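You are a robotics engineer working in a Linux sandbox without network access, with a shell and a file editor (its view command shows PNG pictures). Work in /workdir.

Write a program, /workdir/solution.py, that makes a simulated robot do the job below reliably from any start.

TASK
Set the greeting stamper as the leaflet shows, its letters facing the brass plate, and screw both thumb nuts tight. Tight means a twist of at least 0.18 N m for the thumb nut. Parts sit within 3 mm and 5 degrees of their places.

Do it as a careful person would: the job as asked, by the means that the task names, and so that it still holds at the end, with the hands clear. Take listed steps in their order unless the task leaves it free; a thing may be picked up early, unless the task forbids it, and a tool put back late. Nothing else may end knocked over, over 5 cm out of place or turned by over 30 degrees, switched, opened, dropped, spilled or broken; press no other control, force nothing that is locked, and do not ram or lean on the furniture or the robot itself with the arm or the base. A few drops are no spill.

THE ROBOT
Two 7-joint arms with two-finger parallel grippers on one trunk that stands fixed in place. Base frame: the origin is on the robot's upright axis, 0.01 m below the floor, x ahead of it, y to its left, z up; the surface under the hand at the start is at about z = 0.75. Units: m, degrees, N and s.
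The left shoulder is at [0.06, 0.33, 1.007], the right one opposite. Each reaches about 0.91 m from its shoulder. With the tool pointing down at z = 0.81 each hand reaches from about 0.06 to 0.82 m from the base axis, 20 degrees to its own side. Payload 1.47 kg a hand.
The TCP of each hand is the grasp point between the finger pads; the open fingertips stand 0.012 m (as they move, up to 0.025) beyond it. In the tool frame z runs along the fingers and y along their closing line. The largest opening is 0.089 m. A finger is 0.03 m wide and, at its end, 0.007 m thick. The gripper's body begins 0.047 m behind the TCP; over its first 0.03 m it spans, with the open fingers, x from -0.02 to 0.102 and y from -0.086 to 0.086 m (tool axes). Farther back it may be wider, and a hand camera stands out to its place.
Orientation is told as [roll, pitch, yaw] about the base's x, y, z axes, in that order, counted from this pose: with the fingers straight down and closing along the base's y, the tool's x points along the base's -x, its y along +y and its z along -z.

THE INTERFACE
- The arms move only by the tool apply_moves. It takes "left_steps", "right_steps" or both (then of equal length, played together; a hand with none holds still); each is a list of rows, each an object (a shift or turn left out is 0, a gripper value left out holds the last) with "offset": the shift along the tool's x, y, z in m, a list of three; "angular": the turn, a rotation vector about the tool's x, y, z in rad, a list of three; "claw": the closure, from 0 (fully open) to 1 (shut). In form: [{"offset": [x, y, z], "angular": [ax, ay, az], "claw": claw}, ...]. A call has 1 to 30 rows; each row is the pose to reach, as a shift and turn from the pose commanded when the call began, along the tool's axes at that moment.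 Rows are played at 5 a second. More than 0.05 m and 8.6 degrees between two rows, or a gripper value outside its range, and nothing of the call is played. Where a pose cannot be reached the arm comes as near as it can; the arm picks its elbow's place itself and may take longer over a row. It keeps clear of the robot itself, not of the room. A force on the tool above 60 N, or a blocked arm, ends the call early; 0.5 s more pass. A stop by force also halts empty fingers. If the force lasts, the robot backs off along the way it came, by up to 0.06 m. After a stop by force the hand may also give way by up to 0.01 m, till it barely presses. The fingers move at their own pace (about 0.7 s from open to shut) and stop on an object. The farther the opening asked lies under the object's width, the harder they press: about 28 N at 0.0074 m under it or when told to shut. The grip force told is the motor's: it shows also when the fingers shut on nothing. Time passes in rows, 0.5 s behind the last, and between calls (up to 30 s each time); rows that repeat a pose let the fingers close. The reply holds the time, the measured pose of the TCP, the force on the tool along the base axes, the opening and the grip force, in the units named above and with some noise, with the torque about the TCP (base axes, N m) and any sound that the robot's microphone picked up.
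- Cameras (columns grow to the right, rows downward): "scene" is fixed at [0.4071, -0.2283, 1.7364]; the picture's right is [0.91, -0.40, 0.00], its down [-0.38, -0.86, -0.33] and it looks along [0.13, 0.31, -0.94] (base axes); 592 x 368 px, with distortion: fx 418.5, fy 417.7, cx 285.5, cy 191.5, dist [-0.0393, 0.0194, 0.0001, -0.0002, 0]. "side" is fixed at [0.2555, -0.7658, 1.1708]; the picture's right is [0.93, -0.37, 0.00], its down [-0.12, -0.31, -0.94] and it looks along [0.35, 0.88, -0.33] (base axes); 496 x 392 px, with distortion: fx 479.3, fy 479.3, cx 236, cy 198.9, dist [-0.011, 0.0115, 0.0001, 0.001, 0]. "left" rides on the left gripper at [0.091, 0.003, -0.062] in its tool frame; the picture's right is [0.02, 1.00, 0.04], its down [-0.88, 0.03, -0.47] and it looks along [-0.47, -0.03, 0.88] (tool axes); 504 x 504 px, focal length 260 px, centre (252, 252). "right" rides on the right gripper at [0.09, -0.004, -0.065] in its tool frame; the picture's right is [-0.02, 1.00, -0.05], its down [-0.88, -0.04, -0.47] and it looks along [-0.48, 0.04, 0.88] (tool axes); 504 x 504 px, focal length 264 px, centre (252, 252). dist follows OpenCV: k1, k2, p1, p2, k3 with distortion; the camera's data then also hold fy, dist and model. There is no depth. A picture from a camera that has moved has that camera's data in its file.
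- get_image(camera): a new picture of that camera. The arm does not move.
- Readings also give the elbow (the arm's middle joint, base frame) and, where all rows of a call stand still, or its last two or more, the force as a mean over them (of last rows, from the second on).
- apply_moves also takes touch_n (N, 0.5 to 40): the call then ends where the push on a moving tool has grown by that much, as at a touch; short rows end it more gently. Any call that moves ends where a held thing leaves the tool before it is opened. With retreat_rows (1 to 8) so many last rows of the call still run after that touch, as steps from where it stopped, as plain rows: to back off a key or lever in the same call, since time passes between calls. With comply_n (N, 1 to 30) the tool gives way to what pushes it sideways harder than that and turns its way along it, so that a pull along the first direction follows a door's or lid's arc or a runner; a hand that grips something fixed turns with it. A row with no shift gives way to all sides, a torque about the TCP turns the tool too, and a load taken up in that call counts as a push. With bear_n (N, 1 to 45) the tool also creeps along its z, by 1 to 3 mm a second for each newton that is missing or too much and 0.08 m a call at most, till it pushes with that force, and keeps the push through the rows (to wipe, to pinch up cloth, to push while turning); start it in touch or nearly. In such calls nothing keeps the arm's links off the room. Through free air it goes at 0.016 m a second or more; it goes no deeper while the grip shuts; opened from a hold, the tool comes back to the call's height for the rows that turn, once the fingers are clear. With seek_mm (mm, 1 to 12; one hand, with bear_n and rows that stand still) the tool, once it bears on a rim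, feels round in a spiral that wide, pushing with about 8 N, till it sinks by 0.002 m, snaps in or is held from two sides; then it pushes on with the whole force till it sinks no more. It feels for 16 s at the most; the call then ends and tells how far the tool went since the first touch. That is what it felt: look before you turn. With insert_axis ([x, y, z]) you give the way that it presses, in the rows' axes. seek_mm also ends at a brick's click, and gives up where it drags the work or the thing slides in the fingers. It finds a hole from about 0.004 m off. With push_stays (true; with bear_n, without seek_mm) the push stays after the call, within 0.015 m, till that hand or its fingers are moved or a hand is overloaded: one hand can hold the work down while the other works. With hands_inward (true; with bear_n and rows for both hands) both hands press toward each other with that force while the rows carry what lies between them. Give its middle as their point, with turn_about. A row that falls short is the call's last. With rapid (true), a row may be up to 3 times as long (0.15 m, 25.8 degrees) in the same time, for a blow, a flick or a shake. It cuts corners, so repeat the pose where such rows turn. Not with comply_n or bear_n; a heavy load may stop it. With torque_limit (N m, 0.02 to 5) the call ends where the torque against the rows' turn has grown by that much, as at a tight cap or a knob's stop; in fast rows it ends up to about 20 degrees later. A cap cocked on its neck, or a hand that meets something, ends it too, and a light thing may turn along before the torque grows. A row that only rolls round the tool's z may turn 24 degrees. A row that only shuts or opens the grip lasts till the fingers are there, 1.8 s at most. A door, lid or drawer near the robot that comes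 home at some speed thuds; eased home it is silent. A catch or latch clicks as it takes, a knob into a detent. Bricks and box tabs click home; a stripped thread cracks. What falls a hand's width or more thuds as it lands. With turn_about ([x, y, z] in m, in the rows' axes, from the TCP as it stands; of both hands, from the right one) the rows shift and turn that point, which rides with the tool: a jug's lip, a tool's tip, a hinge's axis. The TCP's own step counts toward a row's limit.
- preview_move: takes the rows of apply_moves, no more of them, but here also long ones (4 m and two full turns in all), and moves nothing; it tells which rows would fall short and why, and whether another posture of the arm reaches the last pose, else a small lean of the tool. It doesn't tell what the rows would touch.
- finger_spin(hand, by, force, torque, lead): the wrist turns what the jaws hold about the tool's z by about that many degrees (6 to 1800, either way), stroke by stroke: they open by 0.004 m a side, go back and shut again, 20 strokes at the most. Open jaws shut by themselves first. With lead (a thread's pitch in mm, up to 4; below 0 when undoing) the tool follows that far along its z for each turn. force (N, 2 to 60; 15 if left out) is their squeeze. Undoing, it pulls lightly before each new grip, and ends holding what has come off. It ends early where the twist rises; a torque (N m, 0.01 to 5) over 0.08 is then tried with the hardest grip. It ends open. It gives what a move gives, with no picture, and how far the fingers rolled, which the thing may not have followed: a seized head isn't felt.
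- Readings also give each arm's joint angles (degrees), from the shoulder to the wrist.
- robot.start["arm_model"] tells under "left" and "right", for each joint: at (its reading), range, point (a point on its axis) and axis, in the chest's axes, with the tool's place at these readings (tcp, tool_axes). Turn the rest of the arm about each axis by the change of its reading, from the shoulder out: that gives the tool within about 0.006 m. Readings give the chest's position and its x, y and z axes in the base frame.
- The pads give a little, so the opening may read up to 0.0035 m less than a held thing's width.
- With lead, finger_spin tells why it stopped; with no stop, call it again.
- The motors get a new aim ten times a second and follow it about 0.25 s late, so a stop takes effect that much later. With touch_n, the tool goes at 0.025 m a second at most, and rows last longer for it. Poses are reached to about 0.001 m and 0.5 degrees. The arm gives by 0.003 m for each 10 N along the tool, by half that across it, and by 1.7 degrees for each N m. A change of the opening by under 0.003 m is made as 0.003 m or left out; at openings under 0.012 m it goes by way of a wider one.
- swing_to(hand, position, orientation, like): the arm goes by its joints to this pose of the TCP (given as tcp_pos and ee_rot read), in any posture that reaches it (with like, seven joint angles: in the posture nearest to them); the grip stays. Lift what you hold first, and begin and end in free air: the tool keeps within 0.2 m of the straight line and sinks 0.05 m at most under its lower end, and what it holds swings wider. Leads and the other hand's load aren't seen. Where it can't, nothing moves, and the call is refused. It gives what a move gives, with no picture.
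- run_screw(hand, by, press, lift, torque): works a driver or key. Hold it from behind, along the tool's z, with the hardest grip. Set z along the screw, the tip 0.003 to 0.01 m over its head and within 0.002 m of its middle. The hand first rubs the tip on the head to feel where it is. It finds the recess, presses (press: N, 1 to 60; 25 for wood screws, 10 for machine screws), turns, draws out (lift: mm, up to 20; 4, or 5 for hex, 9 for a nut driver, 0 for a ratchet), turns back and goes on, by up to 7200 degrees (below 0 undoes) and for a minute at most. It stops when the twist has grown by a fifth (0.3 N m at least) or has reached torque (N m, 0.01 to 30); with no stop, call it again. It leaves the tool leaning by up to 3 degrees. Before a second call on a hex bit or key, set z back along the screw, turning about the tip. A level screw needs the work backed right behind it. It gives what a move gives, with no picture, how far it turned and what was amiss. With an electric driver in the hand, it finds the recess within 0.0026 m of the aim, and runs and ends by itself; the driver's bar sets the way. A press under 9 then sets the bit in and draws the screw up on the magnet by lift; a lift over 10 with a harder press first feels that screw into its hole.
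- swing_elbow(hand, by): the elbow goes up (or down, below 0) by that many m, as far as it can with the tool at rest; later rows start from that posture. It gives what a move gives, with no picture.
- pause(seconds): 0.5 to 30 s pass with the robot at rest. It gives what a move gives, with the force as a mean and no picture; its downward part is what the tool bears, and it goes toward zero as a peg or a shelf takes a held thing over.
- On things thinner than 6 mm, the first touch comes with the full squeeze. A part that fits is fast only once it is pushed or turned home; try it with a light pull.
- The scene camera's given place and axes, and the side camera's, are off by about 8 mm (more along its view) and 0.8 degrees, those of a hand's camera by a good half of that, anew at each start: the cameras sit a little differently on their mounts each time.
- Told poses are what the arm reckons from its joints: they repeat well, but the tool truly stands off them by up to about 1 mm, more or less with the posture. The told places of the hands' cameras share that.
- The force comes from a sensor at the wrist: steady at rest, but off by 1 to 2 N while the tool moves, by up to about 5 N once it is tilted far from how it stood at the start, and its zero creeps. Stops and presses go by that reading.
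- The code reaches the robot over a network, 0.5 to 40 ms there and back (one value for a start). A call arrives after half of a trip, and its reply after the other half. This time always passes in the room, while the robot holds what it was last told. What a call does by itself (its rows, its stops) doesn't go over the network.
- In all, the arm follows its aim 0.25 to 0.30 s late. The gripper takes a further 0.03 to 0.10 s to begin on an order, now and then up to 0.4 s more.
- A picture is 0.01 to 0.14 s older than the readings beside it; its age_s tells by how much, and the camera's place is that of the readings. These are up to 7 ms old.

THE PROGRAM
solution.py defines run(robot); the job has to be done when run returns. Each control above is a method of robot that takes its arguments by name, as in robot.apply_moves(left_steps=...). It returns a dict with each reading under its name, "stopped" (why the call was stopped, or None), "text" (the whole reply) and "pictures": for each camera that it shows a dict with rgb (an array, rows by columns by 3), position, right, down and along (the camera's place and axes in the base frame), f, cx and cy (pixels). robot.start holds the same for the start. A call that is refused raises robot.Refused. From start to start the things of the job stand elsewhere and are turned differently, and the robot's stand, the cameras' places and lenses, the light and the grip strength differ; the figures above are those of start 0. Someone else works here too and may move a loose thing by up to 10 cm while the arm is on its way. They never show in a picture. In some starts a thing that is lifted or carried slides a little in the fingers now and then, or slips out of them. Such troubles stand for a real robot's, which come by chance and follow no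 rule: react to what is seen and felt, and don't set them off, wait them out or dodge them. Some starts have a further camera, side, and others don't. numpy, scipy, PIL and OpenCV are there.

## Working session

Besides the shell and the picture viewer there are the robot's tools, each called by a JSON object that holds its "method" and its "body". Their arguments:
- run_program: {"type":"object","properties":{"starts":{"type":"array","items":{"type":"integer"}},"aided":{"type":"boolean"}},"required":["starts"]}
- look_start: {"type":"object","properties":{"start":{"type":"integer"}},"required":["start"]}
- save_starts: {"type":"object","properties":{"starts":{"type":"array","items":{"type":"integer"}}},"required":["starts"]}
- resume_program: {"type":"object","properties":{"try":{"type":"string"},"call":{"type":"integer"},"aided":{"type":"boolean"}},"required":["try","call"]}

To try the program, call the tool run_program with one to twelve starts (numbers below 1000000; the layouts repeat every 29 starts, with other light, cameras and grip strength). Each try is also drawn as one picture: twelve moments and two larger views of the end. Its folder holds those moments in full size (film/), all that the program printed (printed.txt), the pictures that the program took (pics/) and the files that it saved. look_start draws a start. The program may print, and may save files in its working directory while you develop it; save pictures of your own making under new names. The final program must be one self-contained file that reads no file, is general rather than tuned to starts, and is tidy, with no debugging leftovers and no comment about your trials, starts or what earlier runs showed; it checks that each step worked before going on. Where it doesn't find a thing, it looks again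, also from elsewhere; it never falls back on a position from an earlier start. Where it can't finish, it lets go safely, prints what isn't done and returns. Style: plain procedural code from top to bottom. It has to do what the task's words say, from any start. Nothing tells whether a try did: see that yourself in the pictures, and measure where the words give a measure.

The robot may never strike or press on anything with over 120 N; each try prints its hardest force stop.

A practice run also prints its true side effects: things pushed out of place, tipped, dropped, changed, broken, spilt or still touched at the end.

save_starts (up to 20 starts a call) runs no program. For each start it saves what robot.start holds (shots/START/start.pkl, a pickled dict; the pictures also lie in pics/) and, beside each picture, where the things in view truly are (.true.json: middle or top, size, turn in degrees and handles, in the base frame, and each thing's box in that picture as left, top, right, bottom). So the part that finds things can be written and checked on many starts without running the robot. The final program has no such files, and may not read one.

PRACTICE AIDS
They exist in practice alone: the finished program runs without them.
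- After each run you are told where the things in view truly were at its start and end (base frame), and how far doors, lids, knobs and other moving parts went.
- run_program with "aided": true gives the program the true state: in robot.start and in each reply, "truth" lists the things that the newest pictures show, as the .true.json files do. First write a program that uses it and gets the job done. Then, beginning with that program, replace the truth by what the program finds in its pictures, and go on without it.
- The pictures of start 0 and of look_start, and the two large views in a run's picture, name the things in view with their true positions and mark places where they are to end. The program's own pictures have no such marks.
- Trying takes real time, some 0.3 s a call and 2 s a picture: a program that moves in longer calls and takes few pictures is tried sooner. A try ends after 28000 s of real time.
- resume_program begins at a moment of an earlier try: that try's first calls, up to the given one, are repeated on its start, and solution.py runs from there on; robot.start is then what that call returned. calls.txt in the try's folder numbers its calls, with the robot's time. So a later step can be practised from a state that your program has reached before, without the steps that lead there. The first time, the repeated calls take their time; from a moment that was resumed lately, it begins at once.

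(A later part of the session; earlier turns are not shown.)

```bash
cd /workdir && ls && wc -l p*.py src/*.py 2>/dev/null; cat build.sh
```

```text
a.txt
b.txt
build.sh
c1.py
c2.py
c3.py
c4.py
c5.py
c6.py
c7.py
cal1.pkl
cal2.pkl
dev.py
ed.py
lg.sh
lib0.py
mkres.py
mont.py
nuts.sh
off.py
pics
runs
shots
slips.py
solution.py
src
src_bak1
src_bak2
src_bak3
start0
t1.py
t10.py
t11.py
t12.py
t13.py
t14.py
t15.py
t16.py
t17.py
t18.py
t2.py
t3.py
t4.py
t5.py
t6.py
t7.py
t8.py
t9.py
tr.py
v
   53 src/dev.py
  279 src/p1.py
  158 src/p2.py
  201 src/p3.py
  576 src/p4.py
  317 src/p5.py
   82 src/p5b.py
  222 src/p6.py
   10 src/x1.py
   18 src/x2.py
   24 src/x3.py
   24 src/x4.py
   45 src/x5.py
 2009 total
#!/bin/bash
cd /workdir; cat src/p[1-5].py src/p5b.py src/p6.py src/dev.py src/$1.py > solution.py; python -c "import solution"
```

```bash
cd /workdir && cat src/p1.py src/p2.py
```

```text
"""Assemble the greeting stamper: five type blocks, the cover and two thumb nuts.

Lengths are in mm and angles in degrees, except at the robot's interface.
Poses are 4x4 matrices in the base frame. All that is known is kept in the dict `job`.
"""
import functools
import itertools

import cv2
import numpy as np
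from numpy.linalg import inv, norm
from scipy.spatial.transform import Rotation

SIDE = {"left": 1, "right": -1}
OTHER = {"left": "right", "right": "left"}
DOWN = np.diag([-1.0, 1.0, -1.0, 1.0])
UP = np.array([0.0, 0.0, 1.0])


# ---------------------------------------------------------------- geometry

def nudge(values):
    """Pose(s) from shift and rotation vector, given as the last axis of six values."""
    values = np.asarray(values, float)
    rows = values.reshape(-1, 6)
    poses = np.tile(np.eye(4), (len(rows), 1, 1))
    poses[:, :3, :3] = Rotation.from_rotvec(rows[:, 3:], degrees=True).as_matrix()
    poses[:, :3, 3] = rows[:, :3]
    return poses.reshape(values.shape[:-1] + (4, 4))


def shift(x=0.0, y=0.0, z=0.0):
    pose = np.eye(4)
    pose[:3, 3] = x, y, z
    return pose


def turn(x=0.0, y=0.0, z=0.0):
    return nudge([0, 0, 0, x, y, z])


def moved_to(pose, position):
    return shift(*(position - pose[:3, 3])) @ pose


def apply(pose, points):
    return np.asarray(points, float) @ pose[:3, :3].T + pose[:3, 3]


def rotation_vector(pose):
    return Rotation.from_matrix(pose[:3, :3]).as_rotvec(degrees=True)


def apart(first, second):
    """Distance and angle between two poses."""
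    between = inv(first) @ second
    return norm(between[:3, 3]), norm(rotation_vector(between))


def unit(vector):
    return vector / np.maximum(norm(vector, axis=-1, keepdims=True), 1e-9)


def bearing(vector):
    return np.degrees(np.arctan2(vector[1], vector[0]))


def wrap(angle, period=360):
    return (angle + period / 2) % period - period / 2


def lean_of(axis):
    """The rotation vector that tips the vertical over into this axis."""
    angle = np.degrees(np.arccos(np.clip(axis[2], -1, 1)))
    return unit(np.array([-axis[1], axis[0], 0.0])) * angle


def lean_and_yaw(pose):
    lean = lean_of(pose[:3, 2])
    return lean, bearing((turn(*-lean) @ pose)[:3, 0])


def box(x, y, z, rounded=False):
    """A solid from its three extents: (pose, half sizes, is it an upright cylinder)."""
    extents = np.array([x, y, z], float)
    return shift(*extents.mean(1)), np.ptp(extents, axis=1) / 2, rounded


def cylinder(x, radius, z):
    return box((x - radius, x + radius), (-radius, radius), z, True)


def clearance(points, solids):
    """The least distance from the points to the solids, below zero inside one."""
    least = np.inf
    middle = points.mean(0)
    extent = norm(points - middle, axis=1).max()
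    for pose, half, rounded in solids:
        if norm(pose[:3, 3] - middle) - norm(half) - extent > min(least, 40):
            continue
        local = (points - pose[:3, 3]) @ pose[:3, :3]
        over = np.abs(local) - half
        if rounded:
            over = np.c_[np.hypot(local[:, 0], local[:, 1]) - half[0], over[:, 2]]
        least = min(least, (norm(np.maximum(over, 0), axis=1) + np.minimum(over.max(1), 0)).min())
    return min(least, 40)


def hidden(eye, points, solids, margin):
    """Which points the solids, grown by the margin, hide from the eye, or from each of a column of eyes."""
    covered = np.zeros(np.shape(points - eye)[:-1], bool)
    for pose, half, rounded in solids:
        origin = (eye - pose[:3, 3]) @ pose[:3, :3]
        rays = (points - pose[:3, 3]) @ pose[:3, :3] - origin
        enter, leave = 0.0, 1.0
        with np.errstate(all="ignore"):
            for axis in range(3):
                middle, width = -origin[..., axis] / rays[..., axis], (half[axis] + margin) / np.abs(rays[..., axis])
                enter, leave = np.fmax(enter, middle - width), np.fmin(leave, middle + width)
            if rounded:
                a, b, c = ((u * v)[..., :2].sum(-1) for u, v in ((rays, rays), (rays, origin), (origin, origin)))
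                root = np.sqrt(b * b - a * (c - (half[0] + margin) ** 2))
                enter, leave = np.maximum(enter, (-b - root) / a), np.minimum(leave, (root - b) / a)
        covered |= enter < leave
    return covered


# ---------------------------------------------------------------- shapes of the parts and the hand
# An edge sample is a point and its direction. The parts' sizes are multiplied by job["scale"].
# The brass plate and the blocks' front letters lie on each part's -y side.
# A loose part's first solid is its head, by which it is gripped, and the second its body.

def line(start, end, count, trim=0.12):
    start, end = np.array(start, float), np.array(end, float)
    points = start + (end - start) * np.linspace(trim, 1 - trim, count)[:, None]
    return np.c_[points, np.tile(unit(end - start), (count, 1))]


def rectangle(x, length, width, z, counts, trims=(0.14, 0.14)):
    corners = [(x + a * length / 2, b * width / 2, z) for a, b in ((-1, -1), (1, -1), (1, 1), (-1, 1))]
    return np.vstack([line(corners[i], corners[(i + 1) % 4], counts[i % 2], trims[i % 2]) for i in range(4)])


def uprights(length, width, z, count):
    return np.vstack([line((a * length / 2, b * width / 2, z[0]), (a * length / 2, b * width / 2, z[1]), count)
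                      for a in (-1, 1) for b in (-1, 1)])


def circle(x, radius, z, count):
    a = np.arange(count) * 2 * np.pi / count
    return np.c_[x + radius * np.cos(a), radius * np.sin(a), 0 * a + z, -np.sin(a), np.cos(a), 0 * a]


POCKETS = (-48, -24, 0, 24, 48)
STUDS = (-78, 78)
FRAME_TOP, BLOCK_TOP, STUD_TOP = 15.5, 30, 50
BLOCK_SEAT, COVER_SEAT, NUT_SEAT, THREAD_START = 1.3, 31.8, 42.1, 47.6
HEAD_MIDDLE = 22.5
HEAD_HALF = np.array([10.8, 13.8, 7.5])

SHAPES = {
    "frame": {
        "solids": [box((-94, 94), (-23, 23), (0, FRAME_TOP))] + [cylinder(x, 3, (0, STUD_TOP)) for x in STUDS],
        "edges": np.vstack([rectangle(0, 187.7, 45.73, FRAME_TOP, (44, 12), (0.04, 0.14)),
                            rectangle(0, 187.7, 46.1, 4.5, (0, 8))]
                           + [line((a * 34, b * 23.05, 4.5), (a * 86, b * 23.05, 4.5), 14, 0)
                              for a in (-1, 1) for b in (-1, 1)]
                           + [rectangle(x, 18.72, 22.65, FRAME_TOP, (5, 6)) for x in POCKETS]
                           + [circle(x * 1.002, 2, 49.7, 10) for x in STUDS]),
        "barrels": [(x, 3.1, heights, count) for x in STUDS for heights, count in (((17, 44), 8), ((43.5, 48), 4))]},
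    "block": {
        "solids": [box((-10.8, 10.8), (-13.8, 13.8), (15, BLOCK_TOP)), box((-9, 9), (-11, 11), (0, 15))],
        "edges": np.vstack([rectangle(0, 21.5, 27.6, 30.35, (9, 11)), rectangle(0, 21.9, 28, 15.3, (9, 11)),
                            rectangle(0, 18.2, 22.1, 3.3, (6, 8)),
                            uprights(21.6, 27.7, (15, BLOCK_TOP), 6), uprights(18.2, 22.1, (3, 15), 5)]),
        "barrels": []},
    "cover": {
        "solids": [cylinder(0, 15, (39, 50)), box((-94, 94), (-14, 14), (0, 10)), cylinder(0, 11, (10, 56))],
        "edges": np.vstack([rectangle(0, 187.65, 27.9, z, (36, 8), (0.04, 0.2)) for z in (0.1, 10)]
                           + [circle(x, 3.2, 10, 14) for x in STUDS] + [circle(0, 14.9, 50, 24)]),
        "barrels": [(0, 14.9, (41, 50), 4)]},
    "nut": {
        "solids": [cylinder(0, 12.9, (4.6, 12)), cylinder(0, 7, (0, 12.9))],
        "edges": np.vstack([circle(0, 12.75, 4.55, 30), circle(0, 12.1, 12.95, 36), circle(0, 2.9, 12.9, 16),
                            circle(0, 7, 0, 16), circle(0, 3.2, 0.25, 16)]),
        "barrels": [(0, 12.85, (5, 12), 4)]},
}

# Outline of one finger in the tool frame, fully open and shut.
FINGER_EDGES = {
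    "open": np.vstack([line((-14.45, 44.43, -22), (-14.45, 44.43, 6), 24, 0),
                       line((-10.5, 44.29, 10.53), (10.5, 44.29, 10.53), 16, 0),
                       line((15.12, 46.5, 10.53), (15.12, 49.8, 10.53), 5, 0),
                       line((15.85, 51.35, -4), (15.85, 51.35, 7.5), 10, 0)]),
    "shut": np.vstack([line((15.07, 2.2, 22.66), (15.07, 5.2, 22.66), 5, 0),
                       line((15.97, 5.98, 6), (15.97, 5.98, 21), 10, 0),
                       line((10.22, 8, 10.52), (10.22, 11, 10.52), 5, 0),
                       line((8.13, 12.92, -12), (8.13, 12.92, 5), 12, 0)]),
}
FULL_OPENING = 88.8


def kind_of(name):
    """Parts are named like "frame", "red block" or "first nut"."""
    return name.split()[-1]


def solids_of(job, name, pose):
    scale = job["scale"]
    return [(pose @ shift(*place[:3, 3] * scale), half * scale, rounded)
            for place, half, rounded in SHAPES[kind_of(name)]["solids"]]


def other_solids(job, *left_out):
    return [solid for name, pose in job["parts"].items() if name not in left_out
            for solid in solids_of(job, name, pose)]


def put(job, name, pose):
    """Note a part's pose. The frame stands level, and what is fitted to it goes with it."""
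    if name == "frame":
        pose = shift(*pose[:3, 3]) @ turn(z=bearing(pose[:3, 0]))
        job["parts"].update({other: pose @ seat for other, seat in job["fitted"].items()})
    job["parts"][name] = pose


def fingertip(opening):
    """How far the fingertips stand beyond the TCP at this opening."""
    return np.sqrt(55 ** 2 - (opening / 2 - 8.95) ** 2) - 30.2


def hand_solids(opening):
    """Fingers, links and body in the tool frame."""
    inner, tip = opening / 2, fingertip(opening)
    solids = [box((-38, 38), (-56, 56), (-150, -47))]
    for side in (-1, 1):
        solids += [box((-15.2, 15.2), (side * inner, side * (inner + 7)), (tip - 14, tip)),
                   box((-16, 16), (side * inner, side * (inner + 13)), (tip - 48, tip - 14)),
                   box((-19, 19), (side * (inner - 3), side * (inner + 24)), (-50, tip - 46)),
                   box((-12, 12), (side * inner, side * (inner * 0.6 + 60)), (-80, tip - 60))]
    return solids


def surface_points(solids, spacing):
    clouds = []
    for pose, half, rounded in solids:
        step = spacing * max(1, half.min() / 10)
        grid = np.array(list(itertools.product(*[np.linspace(-1, 1, int(2 * h / step) + 2) for h in half])))
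        grid = grid[np.abs(grid).max(1) == 1]
        if rounded:
            grid[:, :2] /= np.maximum(norm(grid[:, :2], axis=1, keepdims=True), 1)
        clouds.append(apply(pose, grid * half))
    return np.vstack(clouds)


@functools.cache
def gripper_points(opening):
    plug, bracket = box((-66, -38), (-28, 28), (-120, -70)), box((38, 85), (-10, 10), (-120, -85))
    return surface_points(hand_solids(opening) + [plug, bracket, cylinder(0, 45, (-290, -150))], 9)


CAMERA_POINTS = surface_points([box((-15, 15), (-15, 15), (-28, 2))], 9)


def hand_points(job, hand, opening):
    """Points all over the hand and its camera, in the tool frame."""
    return np.vstack([gripper_points(round(opening)), apply(job["camera"][hand], CAMERA_POINTS)])


def held_by(job, hand):
    return job["held"][hand][0] if hand in job["held"] else None


def laden_points(job, hand):
    """Points all over the hand as it is now and over what it holds, in the tool frame."""
    load = [surface_points(solids_of(job, *job["held"][hand]), 9)] if hand in job["held"] else []
    return np.vstack([hand_points(job, hand, opening_of(job, hand))] + load)


# ---------------------------------------------------------------- moving the arms

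def tool_pose(job, hand):
    reply = job["reply"]
    pose = shift(*np.array(reply[hand + "_tcp_pos"]) * 1000)
    pose[:3, :3] = Rotation.from_euler("xyz", reply[hand + "_ee_rot"], degrees=True).as_matrix()
    return pose @ DOWN


def opening_of(job, hand):
    return job["reply"][hand + "_width"] * 1000


def heading(job, hand, point):
    return bearing(point - job["shoulder"][hand])


def posture(job, hand, tool):
    """With the elbow up: the wrist's place, its distance from the shoulder, its bend and its roll.

    The roll runs from 0 to 360; the last joint's stops lie at both ends.
    """
    along = tool[:3, 2]
    flange = tool[:3, 3] - 247 * along - job["shoulder"][hand]
    forearm = unit(flange)
    for _ in range(4):
        outward = unit(forearm - (forearm @ along) * along)
        wrist = flange - 76 * outward
        span = norm(wrist)
        sag = np.arccos(np.clip((span ** 2 + 351.2 ** 2 - 297.7 ** 2) / (2 * span * 351.2), -1, 1)) + 0.2225
        forearm = wrist / span * np.cos(sag) - unit(UP - wrist * wrist[2] / span ** 2) * np.sin(sag)
    roll = SIDE[hand] * -bearing((-outward @ tool[:3, 0], outward @ tool[:3, 1])) % 360
    return wrist + job["shoulder"][hand], span, np.degrees(np.arccos(forearm @ along)), roll


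def reachable(job, hand, tool):
    wrist, span, bend, roll = posture(job, hand, tool)
    return (260 < span < 636 and 22 < bend < 140 and 28 < roll < 332
            and wrist[2] > job["board_top"] + 130 and wrist[0] > 230 and SIDE[hand] * tool[1, 3] > -200)


def path_between(job, hand, start, end, start_roll=None, step=35, angle_step=7.5):
    """Poses along the straight way, turning the way round that the wrist's stops allow."""
    lean, yaw = np.transpose(np.array([lean_and_yaw(pose @ DOWN) for pose in (start, end)], object))
    if start_roll is None:
        start_roll = posture(job, hand, start)[3]
    expected = (SIDE[hand] * (posture(job, hand, end)[3] - start_roll)
                + wrap(heading(job, hand, end[:3, 3]) - heading(job, hand, start[:3, 3])))
    swing = expected + wrap(yaw[1] - yaw[0] - expected)
    way = end[:3, 3] - start[:3, 3]
    count = 1 + int(max(norm(way) / step, (abs(swing) + norm(lean[1] - lean[0])) / angle_step))
    return [shift(*start[:3, 3] + way * t) @ turn(*lean[0] + (lean[1] - lean[0]) * t)
            @ turn(z=yaw[0] + swing * t) @ DOWN for t in np.arange(1, count + 1) / count]


def play(job, hand, poses, opening=None, pressing=False, **options):
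    """Send the tool through the poses. Returns why it stopped, or None. A pressing tool need not get there."""
    for first in range(0, len(poses), 30):
        batch = poses[first:first + 30]
        steps = [inv(job["aim"][hand]) @ pose for pose in batch]
        rows = [{"offset": (step[:3, 3] / 1000).tolist(), "angular": np.radians(rotation_vector(step)).tolist()}
                for step in steps]
        if opening is not None:
            rows[0]["claw"] = float(np.clip(1 - opening / FULL_OPENING, 0, 1))
        job["reply"] = job["robot"].apply_moves(**{hand + "_steps": rows}, **options)
        reached, stopped = tool_pose(job, hand), job["reply"]["stopped"]
        error = inv(batch[-1]) @ reached
        error = np.r_[error[:3, 3], rotation_vector(error)]
        # Small errors are mostly the joints' play; larger ones mean that the commanded pose was changed.
        if pressing and not stopped:
            error *= 0
        elif stopped or np.abs(error).max() > 3:
            error *= np.abs(error) > 0.7
        else:
            error *= np.where(np.abs(error) > 1.2, 0.8, 0.1)
        job["aim"][hand] = batch[-1] @ nudge(error)
        if stopped or norm(error[:3]) > 6:
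            return stopped or "fell short"
    return None


def glide(job, hand, target, opening=None, step=35, **options):
    roll = job["reply"][hand + "_joint angles"][6] + 180
    return play(job, hand, path_between(job, hand, job["aim"][hand], target, roll, step), opening, **options)


def set_opening(job, hand, opening):
    play(job, hand, [job["aim"][hand]] * 3, opening)
    return opening_of(job, hand)


def rise(job, hand, height):
    return glide(job, hand, shift(z=height) @ job["aim"][hand], step=15)


def upright_tool(job, hand, position, roll, outward_lean=0.0):
    """A downward tool pose, by the wrist's roll and the fingers' lean away from the shoulder."""
    ahead = heading(job, hand, np.array(position, float))
    return shift(*position) @ turn(z=ahead) @ turn(y=-outward_lean) @ turn(z=SIDE[hand] * roll) @ DOWN


def straighten_arm(job, hand):
    """In free air, bring the arm back to its plain posture with the elbow up."""
    tool = job["aim"][hand]
    joints = job["reply"][hand + "_joint angles"]
    if abs(joints[2]) < 20:
        return
    like = [float(-SIDE[hand] * heading(job, hand, tool[:3, 3])), 0.0, 0.0, joints[3], 0.0, 70.0,
            float(posture(job, hand, tool)[3] - 180)]
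    angles = Rotation.from_matrix((tool @ DOWN)[:3, :3]).as_euler("xyz", degrees=True)
    try:
        job["reply"] = job["robot"].swing_to(hand=hand, position=(tool[:3, 3] / 1000).tolist(),
                                             orientation=angles.tolist(), like=like)
    except job["robot"].Refused:
        return
    if apart(tool_pose(job, hand), tool)[0] > 3:
        job["aim"][hand] = tool_pose(job, hand)


def park(job, hand):
    """Take a hand up and back to its own side, out of the other's way."""
    rest = upright_tool(job, hand, job["shoulder"][hand] + [360, 70 * SIDE[hand], 0], 70)
    if apart(job["aim"][hand], rest)[0] < 10:
        return
    headroom = job["board_top"] + 150 - job["aim"][hand][2, 3]
    if headroom > 0:
        rise(job, hand, headroom)
    glide(job, hand, rest)
    straighten_arm(job, hand)


def travel(job, hand, target):
    """Go up, across and down to the target, no higher than the things on the way ask for. True if it arrived."""
    if held_by(job, OTHER[hand]) != "frame":
        park(job, OTHER[hand])
    points, solids = laden_points(job, hand), other_solids(job, held_by(job, hand)) + job["furniture"]
    start, roll = job["aim"][hand], job["reply"][hand + "_joint angles"][6] + 180
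    ends = min(clearance(apply(pose, points), solids) for pose in (start, target))
    if norm((target - start)[:2, 3]) > 40:
        # Loose parts may have been moved unseen, so a long way leads over the tallest of them.
        solids.append(box((0, 1200), (-900, 900), (0, job["board_top"] + 56)))
    for height in min(start[2, 3], target[2, 3]) + np.arange(0, 200, 12):
        raised = [shift(z=max(0, height - pose[2, 3])) @ pose for pose in (start, target)]
        across = path_between(job, hand, *raised, roll, step=25)
        if all(clearance(apply(pose, points), solids) > np.clip(ends - 3, 12, 18) for pose in raised + across):
            break
    ascent, descent = ([shift(z=z) @ pose for z in np.arange(0, height - pose[2, 3] - 0.1, 15)] + [top]
                       for pose, top in zip((start, target), raised))
    if play(job, hand, ascent[1:] + [raised[0]] + across + descent[::-1]):
        return False
    if abs(job["reply"][hand + "_joint angles"][2]) > 35:
        try:
            job["reply"] = job["robot"].swing_elbow(hand=hand, by=0.2)
        except job["robot"].Refused:
            pass
    return True
```

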